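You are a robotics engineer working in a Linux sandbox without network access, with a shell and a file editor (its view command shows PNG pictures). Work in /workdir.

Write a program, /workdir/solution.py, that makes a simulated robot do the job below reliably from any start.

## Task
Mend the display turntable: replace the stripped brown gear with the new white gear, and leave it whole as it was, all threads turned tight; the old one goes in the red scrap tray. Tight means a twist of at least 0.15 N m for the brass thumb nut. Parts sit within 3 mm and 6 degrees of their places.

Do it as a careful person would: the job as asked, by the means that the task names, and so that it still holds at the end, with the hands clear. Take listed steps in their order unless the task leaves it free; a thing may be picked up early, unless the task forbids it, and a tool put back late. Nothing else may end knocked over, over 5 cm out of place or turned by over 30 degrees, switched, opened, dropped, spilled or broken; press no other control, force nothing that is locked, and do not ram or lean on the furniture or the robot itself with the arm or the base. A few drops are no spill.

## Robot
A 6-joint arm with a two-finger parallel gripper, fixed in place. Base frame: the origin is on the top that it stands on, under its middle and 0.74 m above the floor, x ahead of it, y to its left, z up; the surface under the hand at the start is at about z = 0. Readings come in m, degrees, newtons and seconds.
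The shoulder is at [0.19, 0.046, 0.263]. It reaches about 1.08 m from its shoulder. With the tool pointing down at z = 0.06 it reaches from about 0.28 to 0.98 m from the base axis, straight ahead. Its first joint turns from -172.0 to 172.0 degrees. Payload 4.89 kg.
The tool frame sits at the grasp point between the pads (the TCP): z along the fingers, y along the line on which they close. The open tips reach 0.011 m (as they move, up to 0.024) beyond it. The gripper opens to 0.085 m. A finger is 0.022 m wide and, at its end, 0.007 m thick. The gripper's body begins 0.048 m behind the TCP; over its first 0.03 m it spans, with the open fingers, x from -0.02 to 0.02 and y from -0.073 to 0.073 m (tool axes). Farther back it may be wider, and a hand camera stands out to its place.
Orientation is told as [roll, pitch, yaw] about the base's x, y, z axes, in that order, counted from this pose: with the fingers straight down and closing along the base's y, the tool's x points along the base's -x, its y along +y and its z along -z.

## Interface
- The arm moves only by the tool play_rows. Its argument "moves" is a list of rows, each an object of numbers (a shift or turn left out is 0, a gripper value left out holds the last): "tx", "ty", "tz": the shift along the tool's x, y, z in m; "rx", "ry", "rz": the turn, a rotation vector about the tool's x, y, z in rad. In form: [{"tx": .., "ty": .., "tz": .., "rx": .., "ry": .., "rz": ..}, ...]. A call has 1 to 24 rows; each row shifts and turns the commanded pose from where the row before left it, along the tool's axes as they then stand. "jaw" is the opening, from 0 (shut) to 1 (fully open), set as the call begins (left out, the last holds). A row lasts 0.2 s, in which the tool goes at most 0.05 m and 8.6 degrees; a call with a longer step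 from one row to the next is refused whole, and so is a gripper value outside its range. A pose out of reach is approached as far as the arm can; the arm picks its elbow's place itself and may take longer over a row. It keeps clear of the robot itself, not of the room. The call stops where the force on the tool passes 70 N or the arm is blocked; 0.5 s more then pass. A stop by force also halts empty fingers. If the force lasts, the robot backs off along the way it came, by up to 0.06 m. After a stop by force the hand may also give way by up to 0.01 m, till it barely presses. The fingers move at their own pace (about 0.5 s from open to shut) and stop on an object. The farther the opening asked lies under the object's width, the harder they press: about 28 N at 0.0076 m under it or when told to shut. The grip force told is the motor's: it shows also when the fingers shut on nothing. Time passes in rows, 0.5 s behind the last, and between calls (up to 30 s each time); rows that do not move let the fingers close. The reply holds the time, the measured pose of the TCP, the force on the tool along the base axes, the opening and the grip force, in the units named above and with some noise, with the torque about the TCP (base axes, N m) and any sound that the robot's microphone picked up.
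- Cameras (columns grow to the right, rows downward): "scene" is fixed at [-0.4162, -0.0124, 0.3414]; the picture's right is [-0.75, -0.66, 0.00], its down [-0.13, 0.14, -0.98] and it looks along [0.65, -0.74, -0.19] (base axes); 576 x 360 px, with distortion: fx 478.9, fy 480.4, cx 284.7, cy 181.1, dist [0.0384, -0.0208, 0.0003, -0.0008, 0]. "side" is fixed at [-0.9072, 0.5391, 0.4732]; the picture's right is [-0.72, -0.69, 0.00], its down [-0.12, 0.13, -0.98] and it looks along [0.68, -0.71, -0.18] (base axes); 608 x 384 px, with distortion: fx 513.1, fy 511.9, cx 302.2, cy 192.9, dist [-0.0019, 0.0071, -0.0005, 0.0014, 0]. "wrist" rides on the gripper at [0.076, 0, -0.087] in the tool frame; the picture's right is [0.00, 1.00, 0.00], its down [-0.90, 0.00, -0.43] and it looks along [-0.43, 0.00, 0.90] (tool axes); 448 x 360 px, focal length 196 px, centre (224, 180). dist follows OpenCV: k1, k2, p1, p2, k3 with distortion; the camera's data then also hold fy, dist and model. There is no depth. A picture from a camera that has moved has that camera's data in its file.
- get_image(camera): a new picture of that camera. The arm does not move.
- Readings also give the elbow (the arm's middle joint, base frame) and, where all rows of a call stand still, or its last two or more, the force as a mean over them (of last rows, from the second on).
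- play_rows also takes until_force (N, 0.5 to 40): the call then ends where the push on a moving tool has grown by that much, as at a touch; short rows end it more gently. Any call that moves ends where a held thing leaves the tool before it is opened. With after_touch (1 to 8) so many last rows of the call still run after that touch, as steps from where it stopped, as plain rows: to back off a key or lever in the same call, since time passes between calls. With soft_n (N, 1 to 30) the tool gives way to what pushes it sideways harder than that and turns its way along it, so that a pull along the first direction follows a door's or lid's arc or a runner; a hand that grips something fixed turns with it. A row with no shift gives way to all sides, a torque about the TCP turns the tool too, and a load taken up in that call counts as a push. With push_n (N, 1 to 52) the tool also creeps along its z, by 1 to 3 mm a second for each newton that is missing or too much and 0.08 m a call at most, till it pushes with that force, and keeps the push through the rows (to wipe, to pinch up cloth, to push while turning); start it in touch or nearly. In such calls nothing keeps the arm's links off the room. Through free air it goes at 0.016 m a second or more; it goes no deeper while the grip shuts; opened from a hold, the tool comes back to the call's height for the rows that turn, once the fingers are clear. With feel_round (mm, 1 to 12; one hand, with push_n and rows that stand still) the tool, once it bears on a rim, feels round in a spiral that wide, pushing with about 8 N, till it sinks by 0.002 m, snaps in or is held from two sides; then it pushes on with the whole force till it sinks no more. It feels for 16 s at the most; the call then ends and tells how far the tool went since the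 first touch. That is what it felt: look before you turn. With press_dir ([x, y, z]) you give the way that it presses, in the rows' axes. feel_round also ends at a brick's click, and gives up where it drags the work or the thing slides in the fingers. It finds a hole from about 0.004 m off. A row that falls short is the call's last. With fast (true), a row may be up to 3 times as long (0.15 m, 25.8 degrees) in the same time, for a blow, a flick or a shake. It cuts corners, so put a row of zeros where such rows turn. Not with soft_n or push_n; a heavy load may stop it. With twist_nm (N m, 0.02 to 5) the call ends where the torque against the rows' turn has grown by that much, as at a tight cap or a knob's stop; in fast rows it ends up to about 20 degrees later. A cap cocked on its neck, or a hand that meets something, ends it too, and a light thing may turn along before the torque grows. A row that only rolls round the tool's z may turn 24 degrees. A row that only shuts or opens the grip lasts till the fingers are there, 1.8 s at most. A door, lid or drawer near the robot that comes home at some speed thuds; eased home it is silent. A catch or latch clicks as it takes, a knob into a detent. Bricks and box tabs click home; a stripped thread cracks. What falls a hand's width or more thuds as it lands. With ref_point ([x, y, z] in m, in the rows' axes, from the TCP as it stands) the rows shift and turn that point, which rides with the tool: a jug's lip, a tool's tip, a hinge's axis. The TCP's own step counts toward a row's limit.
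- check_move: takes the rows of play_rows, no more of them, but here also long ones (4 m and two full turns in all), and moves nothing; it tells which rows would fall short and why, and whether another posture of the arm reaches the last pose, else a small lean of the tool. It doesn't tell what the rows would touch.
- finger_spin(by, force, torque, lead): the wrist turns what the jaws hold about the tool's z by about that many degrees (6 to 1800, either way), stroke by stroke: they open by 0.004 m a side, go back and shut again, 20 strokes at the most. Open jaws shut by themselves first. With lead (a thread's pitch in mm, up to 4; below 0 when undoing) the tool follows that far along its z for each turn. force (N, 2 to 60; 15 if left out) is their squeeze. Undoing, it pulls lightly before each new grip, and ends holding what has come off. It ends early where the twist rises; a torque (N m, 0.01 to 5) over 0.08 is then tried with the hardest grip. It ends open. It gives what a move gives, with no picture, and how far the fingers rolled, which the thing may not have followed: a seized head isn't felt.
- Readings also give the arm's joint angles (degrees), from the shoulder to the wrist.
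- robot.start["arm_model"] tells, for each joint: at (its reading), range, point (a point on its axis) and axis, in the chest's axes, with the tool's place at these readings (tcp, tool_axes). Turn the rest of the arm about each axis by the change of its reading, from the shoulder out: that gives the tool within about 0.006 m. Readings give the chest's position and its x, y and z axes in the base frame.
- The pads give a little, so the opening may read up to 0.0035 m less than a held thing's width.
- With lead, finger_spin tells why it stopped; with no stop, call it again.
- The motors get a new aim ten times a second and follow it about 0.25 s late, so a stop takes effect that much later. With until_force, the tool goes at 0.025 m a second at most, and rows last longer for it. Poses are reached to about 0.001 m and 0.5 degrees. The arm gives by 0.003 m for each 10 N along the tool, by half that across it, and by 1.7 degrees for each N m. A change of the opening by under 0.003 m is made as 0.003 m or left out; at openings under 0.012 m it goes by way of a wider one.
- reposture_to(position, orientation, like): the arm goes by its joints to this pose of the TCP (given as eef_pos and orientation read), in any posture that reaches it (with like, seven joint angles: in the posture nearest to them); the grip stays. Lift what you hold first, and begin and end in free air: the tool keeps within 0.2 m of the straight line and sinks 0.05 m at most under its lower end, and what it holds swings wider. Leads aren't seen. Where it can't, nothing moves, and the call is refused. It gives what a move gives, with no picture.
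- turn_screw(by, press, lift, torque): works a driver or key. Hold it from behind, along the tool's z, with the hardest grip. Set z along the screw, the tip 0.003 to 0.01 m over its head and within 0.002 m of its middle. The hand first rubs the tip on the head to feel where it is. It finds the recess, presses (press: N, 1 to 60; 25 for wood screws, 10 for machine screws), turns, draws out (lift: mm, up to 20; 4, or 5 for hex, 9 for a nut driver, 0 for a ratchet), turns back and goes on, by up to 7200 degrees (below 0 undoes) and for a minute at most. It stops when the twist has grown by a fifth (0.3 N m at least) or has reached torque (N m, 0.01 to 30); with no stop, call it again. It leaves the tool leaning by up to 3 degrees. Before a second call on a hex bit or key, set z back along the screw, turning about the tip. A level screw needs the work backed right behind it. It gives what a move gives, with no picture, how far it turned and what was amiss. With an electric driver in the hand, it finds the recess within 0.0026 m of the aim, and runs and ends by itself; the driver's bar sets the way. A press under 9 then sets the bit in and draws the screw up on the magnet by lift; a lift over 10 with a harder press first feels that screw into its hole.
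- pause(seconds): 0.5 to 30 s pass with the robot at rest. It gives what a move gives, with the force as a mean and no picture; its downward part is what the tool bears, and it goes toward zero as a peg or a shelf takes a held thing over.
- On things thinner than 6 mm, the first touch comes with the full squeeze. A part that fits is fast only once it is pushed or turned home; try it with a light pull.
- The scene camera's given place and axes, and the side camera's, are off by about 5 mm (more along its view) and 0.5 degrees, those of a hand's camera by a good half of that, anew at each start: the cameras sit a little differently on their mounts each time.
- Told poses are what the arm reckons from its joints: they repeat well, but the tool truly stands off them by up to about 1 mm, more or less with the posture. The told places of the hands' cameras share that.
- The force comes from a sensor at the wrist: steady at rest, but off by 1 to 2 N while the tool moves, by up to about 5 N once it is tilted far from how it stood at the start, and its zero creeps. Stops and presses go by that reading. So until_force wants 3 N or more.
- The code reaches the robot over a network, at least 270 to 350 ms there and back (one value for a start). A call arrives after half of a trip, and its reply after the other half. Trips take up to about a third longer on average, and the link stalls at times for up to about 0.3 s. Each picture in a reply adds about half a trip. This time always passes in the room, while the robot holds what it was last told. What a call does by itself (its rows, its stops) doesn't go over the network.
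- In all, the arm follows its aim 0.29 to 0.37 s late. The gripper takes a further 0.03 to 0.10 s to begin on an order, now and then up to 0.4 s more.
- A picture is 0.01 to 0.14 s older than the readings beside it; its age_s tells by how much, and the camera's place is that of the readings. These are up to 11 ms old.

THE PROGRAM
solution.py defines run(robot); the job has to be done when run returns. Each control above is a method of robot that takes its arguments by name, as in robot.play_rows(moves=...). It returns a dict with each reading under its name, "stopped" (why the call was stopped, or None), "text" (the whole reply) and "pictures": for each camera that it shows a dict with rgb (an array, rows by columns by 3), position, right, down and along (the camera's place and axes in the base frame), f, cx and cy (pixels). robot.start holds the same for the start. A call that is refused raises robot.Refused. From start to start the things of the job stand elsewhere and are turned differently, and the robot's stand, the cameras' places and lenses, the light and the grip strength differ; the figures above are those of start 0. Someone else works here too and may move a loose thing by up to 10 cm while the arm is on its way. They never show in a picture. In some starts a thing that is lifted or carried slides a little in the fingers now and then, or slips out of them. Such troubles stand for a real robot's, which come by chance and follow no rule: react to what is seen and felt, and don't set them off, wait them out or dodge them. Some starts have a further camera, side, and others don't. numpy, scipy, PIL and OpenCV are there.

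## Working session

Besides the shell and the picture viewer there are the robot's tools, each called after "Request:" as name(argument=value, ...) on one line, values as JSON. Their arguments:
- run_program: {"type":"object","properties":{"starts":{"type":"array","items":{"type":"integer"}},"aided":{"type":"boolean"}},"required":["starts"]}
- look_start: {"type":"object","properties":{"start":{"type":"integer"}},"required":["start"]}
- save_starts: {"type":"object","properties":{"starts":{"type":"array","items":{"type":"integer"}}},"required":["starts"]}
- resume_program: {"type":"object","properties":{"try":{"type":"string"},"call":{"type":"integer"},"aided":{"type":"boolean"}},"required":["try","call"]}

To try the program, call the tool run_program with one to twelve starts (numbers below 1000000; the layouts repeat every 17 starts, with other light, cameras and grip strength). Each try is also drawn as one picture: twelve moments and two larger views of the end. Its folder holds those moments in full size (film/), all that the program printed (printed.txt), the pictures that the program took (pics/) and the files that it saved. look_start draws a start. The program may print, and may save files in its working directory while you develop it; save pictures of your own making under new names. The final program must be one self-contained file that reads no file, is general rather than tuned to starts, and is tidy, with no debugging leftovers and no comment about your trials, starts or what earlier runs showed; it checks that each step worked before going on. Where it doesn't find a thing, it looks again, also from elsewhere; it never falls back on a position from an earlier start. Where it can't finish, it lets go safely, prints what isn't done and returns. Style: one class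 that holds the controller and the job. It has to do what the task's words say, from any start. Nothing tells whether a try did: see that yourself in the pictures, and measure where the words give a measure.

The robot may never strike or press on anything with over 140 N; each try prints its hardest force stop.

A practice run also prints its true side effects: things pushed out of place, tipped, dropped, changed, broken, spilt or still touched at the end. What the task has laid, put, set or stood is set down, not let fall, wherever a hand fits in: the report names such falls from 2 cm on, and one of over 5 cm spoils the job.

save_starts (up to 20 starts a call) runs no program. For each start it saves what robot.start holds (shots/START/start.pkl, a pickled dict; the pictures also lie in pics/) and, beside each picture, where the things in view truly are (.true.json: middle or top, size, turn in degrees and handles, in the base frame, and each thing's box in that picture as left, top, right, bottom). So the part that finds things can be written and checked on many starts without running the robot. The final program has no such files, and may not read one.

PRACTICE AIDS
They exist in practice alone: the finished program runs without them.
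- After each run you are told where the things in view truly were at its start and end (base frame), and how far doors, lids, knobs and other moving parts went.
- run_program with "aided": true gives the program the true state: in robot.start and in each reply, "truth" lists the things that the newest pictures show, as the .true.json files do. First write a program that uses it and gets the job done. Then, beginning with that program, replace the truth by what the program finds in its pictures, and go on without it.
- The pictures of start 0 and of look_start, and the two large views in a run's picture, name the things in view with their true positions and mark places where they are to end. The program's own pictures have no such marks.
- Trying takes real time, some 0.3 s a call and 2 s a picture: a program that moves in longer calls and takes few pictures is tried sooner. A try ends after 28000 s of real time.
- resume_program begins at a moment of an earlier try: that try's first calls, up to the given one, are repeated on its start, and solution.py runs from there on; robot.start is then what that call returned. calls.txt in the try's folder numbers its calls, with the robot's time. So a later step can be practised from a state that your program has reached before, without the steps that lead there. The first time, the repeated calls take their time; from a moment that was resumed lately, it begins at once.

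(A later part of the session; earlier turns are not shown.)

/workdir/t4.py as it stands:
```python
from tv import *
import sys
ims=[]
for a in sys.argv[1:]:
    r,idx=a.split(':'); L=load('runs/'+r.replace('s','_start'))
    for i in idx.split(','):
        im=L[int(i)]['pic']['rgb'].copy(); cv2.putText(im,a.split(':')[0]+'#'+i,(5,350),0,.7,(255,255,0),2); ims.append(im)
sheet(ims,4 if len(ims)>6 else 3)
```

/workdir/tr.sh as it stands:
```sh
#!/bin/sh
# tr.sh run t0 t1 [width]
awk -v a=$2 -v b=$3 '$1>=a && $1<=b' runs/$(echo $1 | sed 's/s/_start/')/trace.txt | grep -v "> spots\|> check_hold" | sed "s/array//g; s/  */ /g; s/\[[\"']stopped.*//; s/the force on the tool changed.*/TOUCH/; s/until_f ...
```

Request:
run_program(starts=[32,36,37,38,39,40,41,42])

```text
start 32: the program ran to its end; ended at 1276 s after 569 calls; force stops 0; side effects: none; picture: runs/020_start32/film.png
truly, at the start (base frame, m): turntable base middle [0.209, -0.512, 0.054], turned -30.0 degrees; large blue gear middle [0.195, -0.503, 0.053], turned -30.0 degrees; new white gear middle [0.333, -0.217, 0.014], turned 133.0 degrees; red gear bridge middle [0.209, -0.512, 0.061], turned -30.0 degrees; turntable platter middle [0.195, -0.503, 0.087], turned -30.0 degrees; brass thumb nut middle [0.145, -0.474, 0.066], turned -30.0 degrees; brass thumb nut middle [0.273, -0.549, 0.066], turned -30.0 degrees; white spindle cap middle [0.195, -0.503, 0.106], turned -30.0 degrees; stripped brown gear middle [0.24, -0.528, 0.039], turned -30.0 degrees; red scrap tray top [0.27, -0.72, 0.004], turned -94.0 degrees
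truly, at the end (base frame, m): turntable base middle [0.21, -0.513, 0.054], turned -31.0 degrees; large blue gear middle [0.196, -0.504, 0.053], turned -30.0 degrees; new white gear middle [0.24, -0.53, 0.039], turned 46.0 degrees; red gear bridge middle [0.21, -0.513, 0.061], turned -31.0 degrees; turntable platter middle [0.196, -0.505, 0.087], turned -31.0 degrees; brass thumb nut middle [0.147, -0.475, 0.066], turned -27.0 degrees; brass thumb nut middle [0.274, -0.551, 0.066], turned -53.0 degrees; white spindle cap middle [0.197, -0.505, 0.106], turned -31.0 degrees; stripped brown gear middle [0.269, -0.72, 0.014], turned 7.0 degrees; red scrap tray top [0.27, -0.72, 0.004], turned -94.0 degrees; red scrap tray middle [0.27, -0.72, 0.011], turned -94.0 degrees; turntable leaflet middle [0.537, -0.527, 0.133], turned -80.0 degrees; yellow duster middle [0.243, -1.026, 0.016], its own corners [[0.289, -0.993, 0.001], [0.353, -1.079, 0.001], [0.149, -0.986, 0.005], [0.131, -0.953, 0.011]], 24% lying open
The far nut bears a twist of 0.27 N m.
The near nut bears a twist of 0.23 N m.
The turntable is mended.
finished t=1276

start 36: the program ran to its end; ended at 591 s after 351 calls; force stops 0; side effects: tt worn is still touched; picture: runs/020_start36/film.png
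truly, at the start (base frame, m): turntable base middle [0.294, -0.689, 0.054], turned -49.0 degrees; large blue gear middle [0.283, -0.677, 0.053], turned -49.0 degrees; new white gear middle [0.303, -0.389, 0.014], turned -37.0 degrees; red gear bridge middle [0.294, -0.689, 0.061], turned -49.0 degrees; turntable platter middle [0.283, -0.677, 0.087], turned -49.0 degrees; brass thumb nut middle [0.245, -0.634, 0.066], turned -49.0 degrees; brass thumb nut middle [0.342, -0.745, 0.066], turned -49.0 degrees; white spindle cap middle [0.283, -0.677, 0.106], turned -49.0 degrees; stripped brown gear middle [0.318, -0.714, 0.039], turned -49.0 degrees; red scrap tray top [0.343, -0.909, 0.004], turned -100.0 degrees; blue spares tray middle [0.331, -0.381, 0.006], turned -122.0 degrees; turntable leaflet middle [0.535, -0.661, 0.133], turned -90.0 degrees; blue t-shirt middle [0.287, -0.092, 0.046], its own corners (two of the hem, then the upper outer ends) [[0.293, -0.065, 0.046], [0.195, -0.104, 0.001], [0.272, -0.066, 0.001], [0.353, -0.207, 0.001]], the middle of its top edge [0.277, -0.123, 0.008], 12% lying open
truly, at the end (base frame, m): turntable base middle [0.293, -0.688, 0.054], turned -49.0 degrees; large blue gear middle [0.282, -0.676, 0.053], turned -49.0 degrees; new white gear middle [0.303, -0.389, 0.014], turned -37.0 degrees; red gear bridge middle [0.081, -0.851, 0.01], turned -49.0 degrees; turntable platter middle [0.14, -0.551, 0.009], turned -49.0 degrees; brass thumb nut middle [0.11, -0.744, 0.007], turned -43.0 degrees; brass thumb nut middle [0.185, -0.851, 0.007], turned -52.0 degrees; white spindle cap middle [0.155, -0.791, 0.009], turned -49.0 degrees; stripped brown gear middle [0.384, -0.855, 0.183], turned 0.0 degrees; red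 scrap tray top [0.343, -0.909, 0.004], turned -100.0 degrees; red scrap tray middle [0.343, -0.909, 0.011], turned -100.0 degrees; turntable leaflet middle [0.535, -0.661, 0.133], turned -90.0 degrees; yellow duster middle [0.243, -1.176, 0.016], its own corners [[0.289, -1.143, 0.001], [0.353, -1.229, 0.001], [0.149, -1.136, 0.005], [0.131, -1.103, 0.011]], 24% lying open
t=551 take_off brown gear Trouble: the scrap tray is out of reach.
t=555 take_off brown gear Trouble: the scrap tray is out of reach.
t=560 take_off brown gear Trouble: the scrap tray is out of reach.
t=564 take_off brown gear Trouble: the scrap tray is out of reach.
t=568 take_off brown gear Trouble: the scrap tray is out of reach.
t=572 take_off brown gear Trouble: the scrap tray is out of reach.
t=576 take_off brown gear Trouble: the scrap tray is out of reach.
t=580 take_off brown gear Trouble: the scrap tray is out of reach.
t=584 take_off brown gear Trouble: the scrap tray is out of reach.
t=588 take_off brown gear Trouble: the scrap tray is out of reach.
Not done: take the brown gear off; put the white gear on; put the bridge on; put the far nut on; put the near nut on; put the platter on; put the cap on; see that the brown gear is in the scrap tray.
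finished t=588

start 37: the program ran to its end; ended at 1383 s after 601 calls; force stops 0; side effects: none; picture: runs/020_start37/film.png
truly, at the start (base frame, m): turntable base middle [0.164, -0.613, 0.054], turned -104.0 degrees; large blue gear middle [0.167, -0.597, 0.053], turned -104.0 degrees; new white gear middle [0.292, -0.392, 0.014], turned -102.0 degrees; red gear bridge middle [0.164, -0.613, 0.061], turned -104.0 degrees; turntable platter middle [0.167, -0.597, 0.087], turned -104.0 degrees; brass thumb nut middle [0.181, -0.541, 0.066], turned -104.0 degrees; brass thumb nut middle [0.146, -0.685, 0.066], turned -104.0 degrees; white spindle cap middle [0.167, -0.597, 0.106], turned -104.0 degrees; stripped brown gear middle [0.157, -0.647, 0.039], turned -104.0 degrees; red scrap tray top [0.271, -0.904, 0.004], turned -103.0 degrees; blue spares tray middle [0.307, -0.372, 0.006], turned -83.0 degrees; turntable leaflet middle [0.531, -0.638, 0.133], turned -101.0 degrees; blue t-shirt middle [0.287, -0.092, 0.046], its own corners (two of the hem, then the upper outer ends) [[0.293, -0.065, 0.046], [0.195, -0.104, 0.001], [0.272, -0.066, 0.001], [0.353, -0.207, 0.001]], the middle of its top edge [0.277, -0.123, 0.008], 12% lying open
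truly, at the end (base frame, m): turntable base middle [0.166, -0.611, 0.054], turned -104.0 degrees; large blue gear middle [0.169, -0.596, 0.053], turned -104.0 degrees; new white gear middle [0.157, -0.645, 0.039], turned 178.0 degrees; red gear bridge middle [0.166, -0.612, 0.061], turned -104.0 degrees; turntable platter middle [0.17, -0.596, 0.087], turned -104.0 degrees; brass thumb nut middle [0.183, -0.539, 0.066], turned -115.0 degrees; brass thumb nut middle [0.148, -0.683, 0.066], turned -111.0 degrees; white spindle cap middle [0.169, -0.596, 0.106], turned -104.0 degrees; stripped brown gear middle [0.271, -0.882, 0.014], turned -10.0 degrees; red scrap tray top [0.271, -0.904, 0.004], turned -103.0 degrees; red scrap tray middle [0.271, -0.904, 0.011], turned -103.0 degrees; turntable leaflet middle [0.531, -0.638, 0.133], turned -101.0 degrees; yellow duster middle [0.243, -1.176, 0.016], its own corners [[0.289, -1.143, 0.001], [0.353, -1.229, 0.001], [0.149, -1.136, 0.005], [0.131, -1.103, 0.011]], 24% lying open
t=692 take_off bridge Trouble: the arm did not get to [ 0.163 -0.621  0.114]: out of reach.
[bridge q0.20 z1 tilt0 true[]] The far nut bears a twist of 0.27 N m.
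The near nut bears a twist of 0.27 N m.
The turntable is mended.
finished t=1383

start 38: the program ran to its end; ended at 1290 s after 579 calls; force stops 0; side effects: none; picture: runs/020_start38/film.png
truly, at the start (base frame, m): turntable base middle [0.659, 0.208, 0.054], turned -2.0 degrees; large blue gear middle [0.643, 0.209, 0.053], turned -2.0 degrees; new white gear middle [0.35, 0.33, 0.014], turned -92.0 degrees; red gear bridge middle [0.659, 0.208, 0.061], turned -2.0 degrees; turntable platter middle [0.643, 0.209, 0.087], turned -2.0 degrees; brass thumb nut middle [0.585, 0.211, 0.066], turned -2.0 degrees; brass thumb nut middle [0.733, 0.206, 0.066], turned -2.0 degrees; white spindle cap middle [0.643, 0.209, 0.106], turned -2.0 degrees; stripped brown gear middle [0.694, 0.209, 0.039], turned -2.0 degrees; red scrap tray top [0.868, 0.306, 0.004], turned 10.0 degrees; blue spares tray middle [0.375, 0.309, 0.006], turned 7.0 degrees; turntable leaflet middle [0.599, 0.52, 0.133], turned 6.0 degrees; blue t-shirt middle [0.042, 0.287, 0.046], its own corners (two of the hem, then the upper outer ends) [[0.015, 0.293, 0.046], [0.054, 0.195, 0.001], [0.017, 0.272, 0.001], [0.158, 0.353, 0.001]], the middle of its top edge [0.073, 0.277, 0.008], 12% lying open
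truly, at the end (base frame, m): turntable base middle [0.656, 0.205, 0.054], turned -2.0 degrees; large blue gear middle [0.64, 0.206, 0.053], turned -2.0 degrees; new white gear middle [0.691, 0.204, 0.039], turned -82.0 degrees; red gear bridge middle [0.657, 0.205, 0.061], turned -2.0 degrees; turntable platter middle [0.641, 0.205, 0.087], turned -2.0 degrees; brass thumb nut middle [0.582, 0.207, 0.066], turned -34.0 degrees; brass thumb nut middle [0.73, 0.202, 0.066], turned -8.0 degrees; white spindle cap middle [0.64, 0.205, 0.106], turned -2.0 degrees; stripped brown gear middle [0.867, 0.304, 0.014], turned 97.0 degrees; red scrap tray top [0.868, 0.306, 0.004], turned 10.0 degrees; red scrap tray middle [0.868, 0.306, 0.011], turned 10.0 degrees; turntable leaflet middle [0.599, 0.52, 0.133], turned 6.0 degrees; yellow duster middle [1.126, 0.242, 0.016], its own corners [[1.093, 0.288, 0.001], [1.18, 0.352, 0.001], [1.086, 0.148, 0.005], [1.054, 0.13, 0.011]], 24% lying open
t=680 take_off far nut Trouble: the fingers missed the far nut.
[far nut q0.23 z0 tilt0 true[]] The far nut bears a twist of 0.25 N m.
The near nut bears a twist of 0.29 N m.
The turntable is mended.
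finished t=1290

start 39: the program ran to its end; ended at 1325 s after 629 calls; force stops 0; side effects: none; picture: runs/020_start39/film.png
truly, at the start (base frame, m): turntable base middle [0.282, -0.468, 0.054], turned -146.0 degrees; large blue gear middle [0.295, -0.459, 0.053], turned -146.0 degrees; new white gear middle [0.316, -0.191, 0.014], turned -60.0 degrees; red gear bridge middle [0.282, -0.468, 0.061], turned -146.0 degrees; turntable platter middle [0.295, -0.459, 0.087], turned -146.0 degrees; brass thumb nut middle [0.343, -0.427, 0.066], turned -146.0 degrees; brass thumb nut middle [0.221, -0.51, 0.066], turned -146.0 degrees; white spindle cap middle [0.295, -0.459, 0.106], turned -146.0 degrees; stripped brown gear middle [0.254, -0.489, 0.039], turned -146.0 degrees; red scrap tray top [0.309, -0.703, 0.004], turned -80.0 degrees
truly, at the end (base frame, m): turntable base middle [0.281, -0.468, 0.054], turned -146.0 degrees; large blue gear middle [0.294, -0.459, 0.053], turned -145.0 degrees; new white gear middle [0.252, -0.488, 0.039], turned 172.0 degrees; red gear bridge middle [0.28, -0.469, 0.061], turned -146.0 degrees; turntable platter middle [0.294, -0.46, 0.087], turned -146.0 degrees; brass thumb nut middle [0.342, -0.427, 0.066], turned -166.0 degrees; brass thumb nut middle [0.219, -0.51, 0.066], turned -170.0 degrees; white spindle cap middle [0.294, -0.459, 0.106], turned -146.0 degrees; stripped brown gear middle [0.309, -0.702, 0.014], turned -50.0 degrees; red scrap tray top [0.309, -0.703, 0.004], turned -80.0 degrees; red scrap tray middle [0.309, -0.703, 0.011], turned -80.0 degrees; turntable leaflet middle [0.533, -0.535, 0.133], turned -88.0 degrees; yellow duster middle [0.243, -1.026, 0.016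], its own corners [[0.288, -0.993, 0.001], [0.353, -1.08, 0.001], [0.149, -0.986, 0.005], [0.131, -0.953, 0.011]], 24% lying open
The far nut bears a twist of 0.25 N m.
The near nut bears a twist of 0.24 N m.
The turntable is mended.
finished t=1325

start 40: the program ran to its end; ended at 2431 s after 1141 calls; force stops 0; side effects: none; picture: runs/020_start40/film.png
truly, at the start (base frame, m): turntable base middle [0.245, -0.533, 0.054], turned -117.0 degrees; large blue gear middle [0.252, -0.519, 0.053], turned -117.0 degrees; new white gear middle [0.296, -0.178, 0.014], turned -167.0 degrees; red gear bridge middle [0.245, -0.533, 0.061], turned -117.0 degrees; turntable platter middle [0.252, -0.519, 0.087], turned -117.0 degrees; brass thumb nut middle [0.279, -0.468, 0.066], turned -117.0 degrees; brass thumb nut middle [0.211, -0.599, 0.066], turned -117.0 degrees; white spindle cap middle [0.252, -0.519, 0.106], turned -117.0 degrees; stripped brown gear middle [0.231, -0.565, 0.039], turned -117.0 degrees; red scrap tray top [0.293, -0.746, 0.004], turned -89.0 degrees
truly, at the end (base frame, m): turntable base middle [0.248, -0.534, 0.054], turned -117.0 degrees; large blue gear middle [0.255, -0.52, 0.053], turned -117.0 degrees; red gear bridge middle [0.249, -0.534, 0.061], turned -117.0 degrees; turntable platter middle [0.071, -0.734, 0.019], turned -134.0 degrees; brass thumb nut middle [0.214, -0.6, 0.066], turned -132.0 degrees; brass thumb nut middle [0.282, -0.468, 0.066], turned -140.0 degrees; white spindle cap middle [0.097, -0.681, 0.009], turned -117.0 degrees; stripped brown gear middle [0.298, -0.745, 0.014], turned -4.0 degrees; red scrap tray top [0.303, -0.746, 0.004], turned -88.0 degrees; red scrap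 tray middle [0.303, -0.746, 0.011], turned -88.0 degrees; turntable leaflet middle [0.559, -0.539, 0.133], turned -83.0 degrees; yellow duster middle [0.243, -1.026, 0.016], its own corners [[0.289, -0.993, 0.001], [0.353, -1.079, 0.001], [0.149, -0.986, 0.005], [0.131, -0.953, 0.011]], 24% lying open
The far nut bears a twist of 0.22 N m.
The near nut bears a twist of 0.22 N m.
t=1254 take_off cap Trouble: the cap is not where it was.
[cap q0.02 z7 tilt82 true[]] [cap q0.03 z7 tilt92 true[]] [cap q-0.04 z11 tilt82 true[]] [cap q-0.10 z12 tilt87 true[]] [cap q0.04 z10 tilt92 true[]] [cap q-0.07 z17 tilt87 true[]] [cap q-0.11 z6 tilt82 true[]] t=1491 take_off cap Trouble: the cap lies out of reach.
[cap q0.02 z5 tilt82 true[]] [cap q0.01 z6 tilt82 true[]] [cap q-0.05 z9 tilt87 true[]] [cap q-0.12 z17 tilt92 true[]] [cap q0.04 z7 tilt87 true[]] [cap q0.02 z7 tilt92 true[]] t=1828 take_off cap Trouble: the fingers met something over the cap.
[cap q0.01 z5 tilt82 true[]] [cap q0.05 z8 tilt92 true[]] [cap q-0.05 z12 tilt87 true[]] [cap q-0.11 z10 tilt82 true[]] [cap q-0.00 z10 tilt92 true[]] [cap q-0.06 z8 tilt82 true[]] t=2138 take_off cap Trouble: the fingers met something over the cap.
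[cap q0.01 z5 tilt82 true[]] [cap q0.03 z7 tilt87 true[]] [cap q0.02 z8 tilt82 true[]] [cap q-0.04 z9 tilt87 true[]] [cap q-0.09 z15 tilt92 true[]] [cap q-0.04 z7 tilt82 true[]] t=2422 take_off cap Trouble: the fingers met something over the cap.
Not done: put the cap on; see that the brown gear is in the scrap tray.
finished t=2430

start 41: the program ran to its end; ended at 630 s after 363 calls; force stops 0; side effects: tt worn is still touched; picture: runs/020_start41/film.png
truly, at the start (base frame, m): turntable base middle [0.193, -0.59, 0.054], turned -68.0 degrees; large blue gear middle [0.187, -0.575, 0.053], turned -68.0 degrees; new white gear middle [0.339, -0.389, 0.014], turned 113.0 degrees; red gear bridge middle [0.193, -0.59, 0.061], turned -68.0 degrees; turntable platter middle [0.187, -0.575, 0.087], turned -68.0 degrees; brass thumb nut middle [0.165, -0.521, 0.066], turned -68.0 degrees; brass thumb nut middle [0.22, -0.658, 0.066], turned -68.0 degrees; white spindle cap middle [0.187, -0.575, 0.106], turned -68.0 degrees; stripped brown gear middle [0.207, -0.621, 0.039], turned -68.0 degrees; red scrap tray top [0.355, -0.934, 0.004], turned -127.0 degrees; blue t-shirt middle [0.287, -0.092, 0.046], its own corners (two of the hem, then the upper outer ends) [[0.293, -0.065, 0.046], [0.195, -0.104, 0.001], [0.272, -0.066, 0.001], [0.353, -0.207, 0.001]], the middle of its top edge [0.277, -0.123, 0.008], 12% lying open; blue spares tray middle [0.328, -0.371, 0.006], turned -52.0 degrees
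truly, at the end (base frame, m): turntable base middle [0.191, -0.588, 0.054], turned -68.0 degrees; large blue gear middle [0.185, -0.573, 0.053], turned -68.0 degrees; new white gear middle [0.339, -0.389, 0.014], turned 113.0 degrees; red gear bridge middle [0.35, -0.58, 0.01], turned -68.0 degrees; turntable platter middle [0.081, -0.776, 0.009], turned -68.0 degrees; brass thumb nut middle [0.005, -0.595, 0.007], turned -69.0 degrees; brass thumb nut middle [0.261, -0.775, 0.007], turned -73.0 degrees; white spindle cap middle [0.036, -0.657, 0.009], turned -68.0 degrees; stripped brown gear middle [0.373, -0.858, 0.183], turned -4.0 degrees; red scrap tray top [0.355, -0.934, 0.004], turned -127.0 degrees; red scrap tray middle [0.355, -0.934, 0.011], turned -127.0 degrees; turntable leaflet middle [0.535, -0.607, 0.133], turned -91.0 degrees; yellow duster middle [0.243, -1.176, 0.016], its own corners [[0.289, -1.143, 0.001], [0.353, -1.229, 0.001], [0.149, -1.136, 0.005], [0.131, -1.103, 0.011]], 24% lying open
t=585 take_off brown gear Trouble: the scrap tray is out of reach.
t=590 take_off brown gear Trouble: the scrap tray is out of reach.
t=594 take_off brown gear Trouble: the scrap tray is out of reach.
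t=599 take_off brown gear Trouble: the scrap tray is out of reach.
t=603 take_off brown gear Trouble: the scrap tray is out of reach.
t=608 take_off brown gear Trouble: the scrap tray is out of reach.
t=613 take_off brown gear Trouble: the scrap tray is out of reach.
t=617 take_off brown gear Trouble: the scrap tray is out of reach.
t=622 take_off brown gear Trouble: the scrap tray is out of reach.
t=626 take_off brown gear Trouble: the scrap tray is out of reach.
Not done: take the brown gear off; put the white gear on; put the bridge on; put the far nut on; put the near nut on; put the platter on; put the cap on; see that the brown gear is in the scrap tray.
finished t=626

start 42: the program ran to its end; ended at 626 s after 351 calls; force stops 0; side effects: tt worn is still touched; picture: runs/020_start42/film.png
truly, at the start (base frame, m): turntable base middle [0.334, -0.703, 0.054], turned -71.0 degrees; large blue gear middle [0.329, -0.688, 0.053], turned -71.0 degrees; new white gear middle [0.324, -0.362, 0.014], turned -75.0 degrees; red gear bridge middle [0.334, -0.703, 0.061], turned -71.0 degrees; turntable platter middle [0.329, -0.688, 0.087], turned -71.0 degrees; brass thumb nut middle [0.31, -0.633, 0.066], turned -71.0 degrees; brass thumb nut middle [0.359, -0.773, 0.066], turned -71.0 degrees; white spindle cap middle [0.329, -0.688, 0.106], turned -71.0 degrees; stripped brown gear middle [0.347, -0.735, 0.039], turned -71.0 degrees; red scrap tray top [0.277, -0.928, 0.004], turned -102.0 degrees; blue t-shirt middle [0.287, -0.092, 0.046], its own corners (two of the hem, then the upper outer ends) [[0.293, -0.065, 0.046], [0.195, -0.104, 0.001], [0.272, -0.066, 0.001], [0.353, -0.207, 0.001]], the middle of its top edge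 [0.277, -0.123, 0.008], 12% lying open; blue spares tray middle [0.293, -0.372, 0.006], turned -71.0 degrees; turntable leaflet middle [0.559, -0.583, 0.133], turned -93.0 degrees
truly, at the end (base frame, m): turntable base middle [0.333, -0.702, 0.054], turned -71.0 degrees; large blue gear middle [0.327, -0.687, 0.053], turned -70.0 degrees; new white gear middle [0.324, -0.362, 0.014], turned -75.0 degrees; red gear bridge middle [0.035, -0.79, 0.01], turned -70.0 degrees; turntable platter middle [0.125, -0.64, 0.009], turned -71.0 degrees; brass thumb nut middle [0.2, -0.534, 0.007], turned -62.0 degrees; brass thumb nut middle [0.124, -0.805, 0.007], turned -63.0 degrees; white spindle cap middle [0.17, -0.76, 0.009], turned -71.0 degrees; stripped brown gear middle [0.335, -0.872, 0.181], turned -10.0 degrees; red scrap tray top [0.277, -0.928, 0.004], turned -102.0 degrees; red scrap tray middle [0.277, -0.928, 0.011], turned -102.0 degrees; yellow duster middle [0.243, -1.176, 0.016], its own corners [[0.289, -1.143, 0.001], [0.353, -1.229, 0.001], [0.149, -1.136, 0.005], [0.131, -1.103, 0.011]], 24% lying open; turntable leaflet middle [0.559, -0.583, 0.133], turned -93.0 degrees
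t=583 take_off brown gear Trouble: the scrap tray is out of reach.
t=587 take_off brown gear Trouble: the scrap tray is out of reach.
t=592 take_off brown gear Trouble: the scrap tray is out of reach.
t=596 take_off brown gear Trouble: the scrap tray is out of reach.
t=600 take_off brown gear Trouble: the scrap tray is out of reach.
t=605 take_off brown gear Trouble: the scrap tray is out of reach.
t=609 take_off brown gear Trouble: the scrap tray is out of reach.
t=614 take_off brown gear Trouble: the scrap tray is out of reach.
t=618 take_off brown gear Trouble: the scrap tray is out of reach.
t=622 take_off brown gear Trouble: the scrap tray is out of reach.
Not done: take the brown gear off; put the white gear on; put the bridge on; put the far nut on; put the near nut on; put the platter on; put the cap on; see that the brown gear is in the scrap tray.
finished t=622
```

```bash
cd /workdir; ./tr.sh 020s36 545 552 260 | grep -v "recognise\|fit"; echo; ./tr.sh 020s37 684 693 300 | tail -6;  echo; ./tr.sh 020s38 664 681 130 | grep -v "recognise\|look #"; echo; ./tr.sh 020s40 1130 1256 125 | grep -v "recognise\|look #\|= \[((" | head -64
```

```text
 547.7 . 13 {uf: 8} 0.3153 -0.7134 0.0999 | 0.0 -0.1 -48.6 F 0.5 -0.3 -1.1 Mz 0.01 op 0.0148 
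 549.0 . 2 {} 0.3153 -0.7131 0.1547 | 0.0 0.0 -48.6 F -0.4 -0.1 -1.2 Mz 0.0 op 0.0148 
 549.0 > scrap
 549.0 > find scrap tray 0.22
 551.3 . 8 {} 0.3796 -0.8493 0.203 | -0.3 -0.4 -5.0 F -0.2 -0.4 -0.7 Mz 0.01 op 0.0148 [out of reach, approached as far as the arm can: row 7 (row 7: joint 3 at its end (1 is at the shoulder); short by 0.029 m and 7.0 degrees)]
 551.3 look #14 inspect/find/find_tray
 551.3 = [(([ 0.342, -0.909, 0. , 78. ]), 0.89)]
 551.3 = [ 0.3426 -0.9083 0. 79.8728]
 551.3 = [ 0.3426 -0.9083 0. 79.8728]
 551.3 !!! the scrap tray is out of reach
 551.3 > clear_hand
 551.3 > scrap
 551.3 > find scrap tray 0.22

 690.4 . 4 {} 0.1636 -0.6223 0.1555 | 0.0 -0.1 -104.3 F -0.2 -0.7 -1.6 Mz 0.01 op 0.038 
 690.4 look #20 hover/offer
 690.4 fit 17 [ 165.7 -611.4 0. 256. ] d [0.1 0.5 0. 0. ] q 0.94 
 692.5 . 2 {} 0.1629 -0.6236 0.12 | 0.1 -0.2 -103.9 F 0.4 -0.7 13.0 Mz 0.01 op 0.038 
 692.5 !!! the arm did not get to [ 0.163 -0.621 0.114]: out of reach
 692.5 > clear_hand

 664.2 . 1 {jaw: 0.433} 0.6668 0.204 0.0824 | 0.0 0.1 -2.0 F 0.0 0.1 -0.7 Mz 0.0 op 0.0367 
 664.2 > find far nut 0.155
 666.0 . 2 {} 0.6661 0.204 0.1551 | 0.0 0.0 -2.0 F 0.1 0.1 -0.6 Mz -0.01 op 0.0367 
 668.0 . 5 {} 0.5151 0.1528 0.1545 | 0.1 -0.1 -2.0 F 0.1 0.1 -0.5 Mz 0.0 op 0.0367 
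 668.0 = [(([0.456, 0.155, 0. , 0. ]), 0.68)]
 668.0 fit 5 [455.4 153.9 0. 0. ] d [-0.8 -0.8 0. 0. ] q 1.00 
 668.0 fit 5 [455.4 154. 0. -1.3] d [ 0.4 -1. 0. 0. ] q 1.00 
 668.0 = [ 0.4554 0.154 0. -1.3292]
 668.0 = [ 0.4554 0.154 0. -1.3292]
 670.2 . 1 {} 0.5155 0.1515 0.1545 | 0.0 0.1 -2.0 F 0.3 -0.1 -0.6 Mz -0.02 op 0.0367 
 671.5 . 2 {} 0.5153 0.1519 0.1002 | -0.1 0.1 -2.0 F -0.2 0.1 -0.5 Mz 0.01 op 0.0367 
 671.5 = [(([0.457, 0.155, 0. , 0. ]), 0.64)]
 671.5 fit 5 [455.4 154.2 0. 0. ] d [-1.3 -0.5 0. 0. ] q 0.90 
 671.5 fit 5 [455.4 154.2 0. -1.3] d [0.1 0.2 0. 0. ] q 0.90 
 671.5 = [ 0.4554 0.1542 0. -1.3292]
 671.5 > grasp far nut [0.4554 0.1542 0.026 ] -2.1566
 673.4 . 2 {jaw: 0.433} 0.4557 0.1541 0.1003 | 0.0 -0.1 -2.0 F 0.2 0.1 -0.5 Mz 0.01 op 0.0367 
 676.5 . 11 {uf: 8} 0.4555 0.154 0.0466 | 0.0 0.1 -2.0 F 0.1 0.6 -0.4 Mz 0.01 op 0.0367 
 678.7 . 6 {uf: 5} 0.4554 0.1542 0.0258 | 0.0 0.1 -2.0 F -0.3 0.0 -0.4 Mz 0.01 op 0.0367 
 680.0 . 1 {jaw: 0.0} 0.4554 0.1542 0.0259 | 0.0 0.1 -2.5 F 0.2 -0.2 -0.6 Mz 0.01 op 0.0 
 680.0 !!! the fingers missed the far nut
 680.0 > clear_hand

 1132.6 . 18 {jaw: 0.0, twist_nm: 0.08} 0.2805 -0.4685 0.0856 | -0.2 -0.1 -176.9 F -4.6 4.6 1.5 Mz 0.03 op 0.0243 
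 1136.0 . 9 {jaw: 0.409} 0.2818 -0.4697 0.0852 | 0.1 0.1 -56.9 F 0.2 0.4 -0.2 Mz 0.0 op 0.0352 
 1141.2 . 18 {jaw: 0.0, twist_nm: 0.08} 0.2803 -0.4685 0.0852 | -0.2 -0.2 -177.2 F -4.7 5.4 1.3 Mz 0.04 op 0.0243 
 1144.7 . 9 {jaw: 0.409} 0.2818 -0.4696 0.0848 | 0.2 0.0 -57.1 F -0.2 0.2 0.0 Mz 0.01 op 0.0352 
 1149.9 . 18 {jaw: 0.0, twist_nm: 0.08} 0.2804 -0.4683 0.0849 | 0.0 -0.4 -177.1 F -5.3 6.3 1.4 Mz 0.03 op 0.0243 
 1153.3 . 9 {jaw: 0.409} 0.282 -0.4697 0.0847 | 0.2 0.1 -57.0 F -0.2 0.3 -0.2 Mz 0.0 op 0.0352 
 1158.9 . 18 {jaw: 0.0, twist_nm: 0.08} 0.2809 -0.4684 0.0843 | 0.1 -0.1 -177.0 F -2.6 2.9 0.0 Mz 0.02 op 0.024 
 1161.9 . 9 {jaw: 0.409} 0.2821 -0.4698 0.0854 | 0.2 -0.1 -57.0 F -0.2 0.2 0.0 Mz 0.0 op 0.0349 
 1166.8 . 18 {jaw: 0.0, twist_nm: 0.08} 0.2809 -0.4684 0.0851 | 0.1 -0.1 -177.1 F -2.8 3.8 0.4 Mz 0.04 op 0.024 
 1170.2 . 9 {jaw: 0.409} 0.2816 -0.4698 0.0846 | 0.2 -0.1 -56.8 F -0.1 0.4 -0.2 Mz 0.0 op 0.0352 
 1175.4 . 18 {jaw: 0.0, twist_nm: 0.08} 0.2809 -0.4684 0.0845 | 0.1 0.0 -177.3 F -2.5 2.7 0.2 Mz 0.03 op 0.024 
 1178.4 . 9 {jaw: 0.409} 0.2816 -0.4701 0.0854 | 0.2 -0.1 -57.1 F -0.3 0.3 0.2 Mz 0.01 op 0.0352 
 1182.0 . 18 {jaw: 0.0, twist_nm: 0.08} 0.2812 -0.4695 0.0851 | 0.2 0.1 -118.7 F 0.6 0.0 0.2 Mz -0.11 op 0.024 stopped in row
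 1184.6 . 7 {jaw: 0.409} 0.2812 -0.4695 0.0849 | -0.1 -0.1 -56.6 F 0.2 0.4 -0.1 Mz 0.0 op 0.0352 
 1186.9 . 5 {jaw: 0.0} 0.2817 -0.4689 0.0851 | 0.2 0.0 -60.0 F 1.8 2.5 0.6 Mz 0.17 op 0.0243 
 1188.9 . 5 {jaw: 0.0} 0.2817 -0.4689 0.0851 | 0.3 0.1 -63.8 F 2.2 2.8 0.6 Mz 0.22 op 0.024 
 1190.3 . 1 {jaw: 0.424} 0.2811 -0.4695 0.0849 | -0.2 -0.1 -64.4 F 0.2 0.3 0.0 Mz 0.01 op 0.0358 
 1190.3 > press_home near nut
 1191.5 . 1 {} 0.281 -0.4695 0.1103 | -0.2 -0.1 -64.5 F 0.1 0.5 -0.3 Mz -0.01 op 0.0358 
 1193.2 . 1 {jaw: 0.0} 0.281 -0.4695 0.1104 | -0.2 -0.1 -64.5 F 0.1 0.4 -0.2 Mz -0.02 op 0.0 
 1194.4 . 1 {} 0.281 -0.4696 0.1104 | -0.2 -0.1 -64.5 F 0.2 0.3 -0.5 Mz -0.02 op 0.0 
 1197.2 . 10 {uf: 5} 0.2811 -0.4694 0.0966 | -0.2 0.0 -64.5 F 0.2 0.1 1.1 Mz 0.01 op 0.0 stopped in row 10: TOUCH
 1197.2 > put_on platter
 1197.2 > take_off platter
 1197.2 > pick_up platter
 1198.5 . 1 {jaw: 0.506} 0.2809 -0.4694 0.0967 | 0.2 0.1 -64.5 F 0.4 0.5 0.3 Mz 0.0 op 0.0435 
 1198.5 > find platter 0.155
 1200.5 . 2 {} 0.2812 -0.4698 0.1552 | 0.2 0.0 -64.5 F 0.1 0.3 -0.7 Mz -0.02 op 0.0435 
 1203.3 . 9 {} -0.0188 -0.6273 0.1548 | 0.1 0.1 -131.4 F 0.2 0.3 0.0 Mz 0.0 op 0.0435 
 1203.3 fit 4 [ 21.1 -580.1 0. 0. ] d [4.7 7.9 0. 0. ] q 1.00 
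 1203.3 fit 4 [ 21.1 -580.1 0. -117.6] d [ 1.1 -0.1 0. 0. ] q 1.00 
 1203.3 = [ 2.110000e-02 -5.801000e-01 0.000000e+00 -1.176109e+02]
 1203.3 = [ 2.110000e-02 -5.801000e-01 0.000000e+00 -1.176109e+02]
 1206.3 . 4 {} 0.0103 -0.6405 0.1551 | 0.0 -0.1 -101.5 F 0.0 0.3 0.1 Mz 0.0 op 0.0435 
 1207.7 . 2 {} 0.0096 -0.64 0.1 | 0.0 -0.1 -101.6 F 0.1 0.6 0.3 Mz 0.0 op 0.0435 
 1207.7 fit 4 [ 20.9 -580. 0. 0. ] d [1.5 1.6 0. 0. ] q 1.00 
 1207.7 fit 4 [ 20.9 -580. 0. -117.6] d [-0.2 0.2 0. 0. ] q 1.00 
 1207.7 = [ 2.090000e-02 -5.800000e-01 0.000000e+00 -1.176109e+02]
 1207.7 > grasp platter [ 0.0209 -0.58 0.031 ] -102.0201
 1209.8 . 2 {jaw: 0.506} 0.0212 -0.5812 0.0997 | 0.1 -0.2 -101.5 F 0.1 0.2 0.0 Mz -0.01 op 0.0435 
 1212.8 . 10 {uf: 8} 0.0216 -0.5812 0.0509 | 0.0 -0.1 -102.1 F 0.0 -0.1 0.3 Mz 0.0 op 0.0435 
 1214.8 . 5 {uf: 5} 0.0214 -0.5812 0.0313 | 0.0 -0.1 -102.1 F 0.1 0.3 0.2 Mz 0.01 op 0.0435 
 1216.2 . 1 {jaw: 0.0} 0.0214 -0.5812 0.0312 | 0.0 -0.1 -102.1 F 0.0 0.6 0.9 Mz 0.0 op 0.032 
 1218.0 . 4 {} 0.0216 -0.5807 0.1548 | 0.0 -0.1 -102.1 F 0.1 0.0 -1.4 Mz -0.03 op 0.032 
 1218.0 > offer platter 0.006
 1218.0 > hover platter
 1219.6 . 3 {} 0.1222 -0.5682 0.1551 | 0.0 -0.1 -102.0 F 0.0 0.5 -0.5 Mz -0.01 op 0.032 
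 1221.4 . 4 {} 0.2554 -0.5216 0.155 | -0.2 -0.1 -117.1 F 0.1 0.3 -1.1 Mz 0.0 op 0.032 
 1221.4 fit 33 [ 247.9 -533.6 0. 242. ] d [ 0.2 1.6 0. -1. ] q 0.72 
 1223.3 . 1 {} 0.2553 -0.5201 0.1503 | -0.2 0.0 -118.1 F 0.1 0.2 -0.7 Mz 0.01 op 0.032 
 1226.0 . 22 {uf: 4.0} 0.2547 -0.521 0.1362 | -0.2 -0.2 -118.1 F -1.1 -1.1 0.2 Mz 0.0 op 0.032 stopped in row 10: TOUCH
 1231.1 . 2 {push_n: 8, feel_round: 3} 0.2543 -0.5219 0.1093 | 0.1 0.4 -118.1 F -0.2 0.0 0.9 Mz 0.0 op 0.032 stopped in row 2
 1232.3 . 1 {} 0.2543 -0.5217 0.1097 | 0.0 -0.1 -118.1 F 0.0 0.2 -0.7 Mz 0.0 op 0.032 
 1233.9 . 2 {uf: 4.0} 0.2546 -0.5218 0.109 | 0.0 0.0 -118.1 F 0.2 0.5 0.3 Mz 0.0 op 0.032 stopped in row 2: TOUCH
 1233.9 = 0.109
 1235.8 . 12 {uf: 8} 0.2546 -0.5218 0.109 | 0.0 0.0 -118.1 F 0.2 0.2 0.8 Mz 0.01 op 0.032 stopped in row 5: TOUCH
 1237.2 . 1 {jaw: 0.518} 0.2546 -0.5218 0.1089 | 0.0 0.0 -118.1 F 0.1 0.1 0.0 Mz 0.01 op 0.0442 
 1237.2 > press_home platter
 1238.5 . 1 {} 0.2547 -0.5217 0.1176 | 0.0 0.0 -118.1 F -0.2 0.1 -0.3 Mz -0.01 op 0.0442 
 1239.7 . 1 {jaw: 0.506} 0.2547 -0.5217 0.1175 | 0.0 0.0 -118.1 F -0.1 0.3 -0.4 Mz -0.01 op 0.0442 
 1240.9 . 1 {} 0.2551 -0.5194 0.1173 | 0.0 0.0 -118.1 F -0.3 0.0 -0.1 Mz 0.0 op 0.0442 
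 1243.7 . 10 {uf: 5} 0.255 -0.52 0.1045 | 0.0 0.0 -118.1 F 0.3 0.2 0.4 Mz 0.0 op 0.0442 stopped in row 10: TOUCH
 1243.7 > put_on cap
 1243.7 > take_off cap
```

View /workdir/runs/020_start40/film.png

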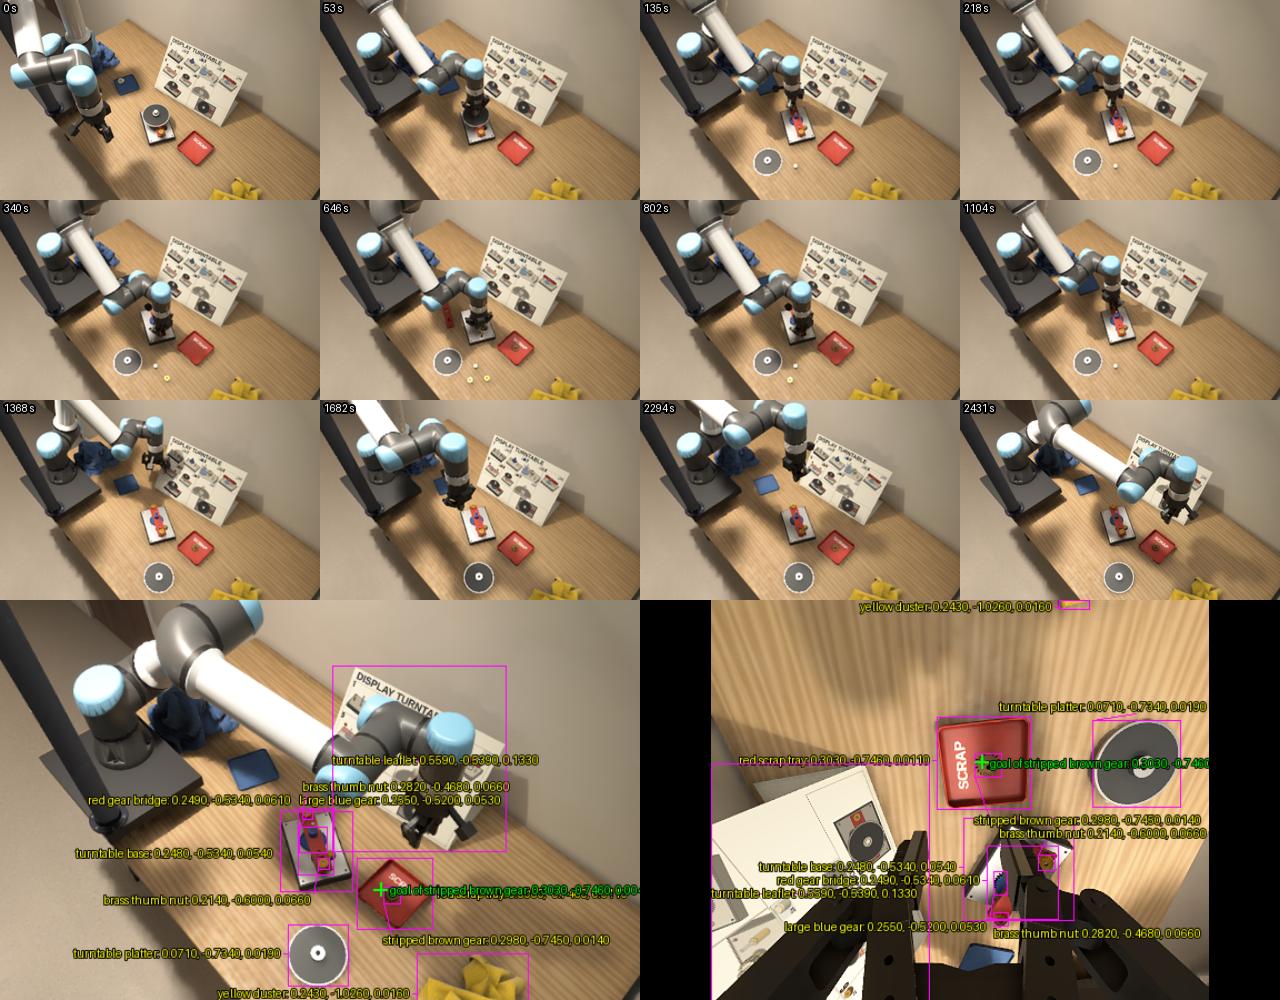

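```bash
cd /workdir && ./tr.sh 020s37 668 691 140 | grep -v "recognise\|= \[((" ; python3 t4.py 020s37:18,19,20
```

```text
 668.8 . 6 {} -0.0176 -0.7897 0.1542 | 0.3 0.3 -104.0 F 0.2 -1.1 -0.5 Mz 0.02 op 0.0508 
 668.8 look #18 inspect/find/pick_up
 668.8 fit 6 [ -9. -759.4 0. 75.9] d [-0.4 1.2 0. -2.1] q 0.31 
 668.8 fit 6 [ -9. -759.3 0. 255.9] d [-0.3 1.4 0. -2.1] q 0.67 
 668.8 fit 6 [ -9. -759.3 0. -104.1] d [ 1. 0.7 0. -0.1] q 0.67 
 668.8 fit 6 [ 255.8 -917.9 0. 105.2] d [ 4.8 -5.2 0. -2.8] q 0.11 
 668.8 fit 6 [ 252.6 -904.7 0. 286.9] d [ 1.6 7.9 0. -1.1] q 0.13 
 668.8 = [-9.000000e-03 -7.593000e-01 0.000000e+00 2.558517e+02]
 668.8 = [-9.000000e-03 -7.593000e-01 0.000000e+00 2.558517e+02]
 671.1 . 1 {} -0.0165 -0.7889 0.1543 | 0.2 0.1 -104.0 F 0.5 -0.3 -0.1 Mz 0.02 op 0.0508 
 671.1 look #19 inspect/pick_up/put_on
 671.1 fit 6 [ -9.4 -759.6 0. 75.9] d [ 1.5 0.1 0. -2.1] q 0.47 
 671.1 fit 6 [ -9.4 -759.4 0. 255.8] d [ 1.6 0.3 0. -2.2] q 0.83 
 671.1 fit 6 [ -9.4 -759.4 0. 255.8] d [-0.4 -0.1 0. -0. ] q 0.83 
 671.1 fit 6 [ 253.3 -905.7 0. 107.4] d [ 1.4 5.9 0. -0.6] q 0.10 
 671.1 fit 6 [ 253. -905.2 0. 287.2] d [ 1.2 6.5 0. -0.8] q 0.14 
 671.1 = [-9.400000e-03 -7.594000e-01 0.000000e+00 2.558489e+02]
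 671.1 > grasp bridge [-0.0118 -0.7691 0.024 ] -104.1511
 673.5 . 1 {jaw: 0.591} -0.012 -0.7695 0.1549 | 0.2 0.0 -104.0 F 0.2 -0.6 -1.0 Mz 0.01 op 0.0508 
 679.1 . 23 {uf: 8} -0.0119 -0.7696 0.0439 | 0.2 0.1 -104.0 F -0.3 -0.4 -0.3 Mz 0.02 op 0.0508 
 681.1 . 5 {uf: 5} -0.0122 -0.7696 0.0241 | -0.1 -0.2 -104.3 F -0.4 0.4 0.0 Mz 0.02 op 0.0508 
 683.2 . 1 {jaw: 0.0} -0.0122 -0.7695 0.0243 | 0.0 -0.2 -104.3 F -0.3 0.5 0.1 Mz 0.03 op 0.038 
 685.0 . 4 {} -0.0121 -0.769 0.1557 | 0.0 -0.1 -104.3 F 0.3 -0.4 -2.2 Mz 0.0 op 0.038 
 685.0 > offer bridge 0.006
 685.0 > hover bridge
 687.7 . 4 {} 0.1211 -0.76 0.1545 | 0.0 -0.1 -104.3 F -0.4 -0.8 -1.5 Mz 0.01 op 0.038 
 690.4 . 4 {} 0.1636 -0.6223 0.1555 | 0.0 -0.1 -104.3 F -0.2 -0.7 -1.6 Mz 0.01 op 0.038 
 690.4 look #20 hover/offer
 690.4 fit 17 [ 165.7 -611.4 0. 256. ] d [0.1 0.5 0. 0. ] q 0.94 
```

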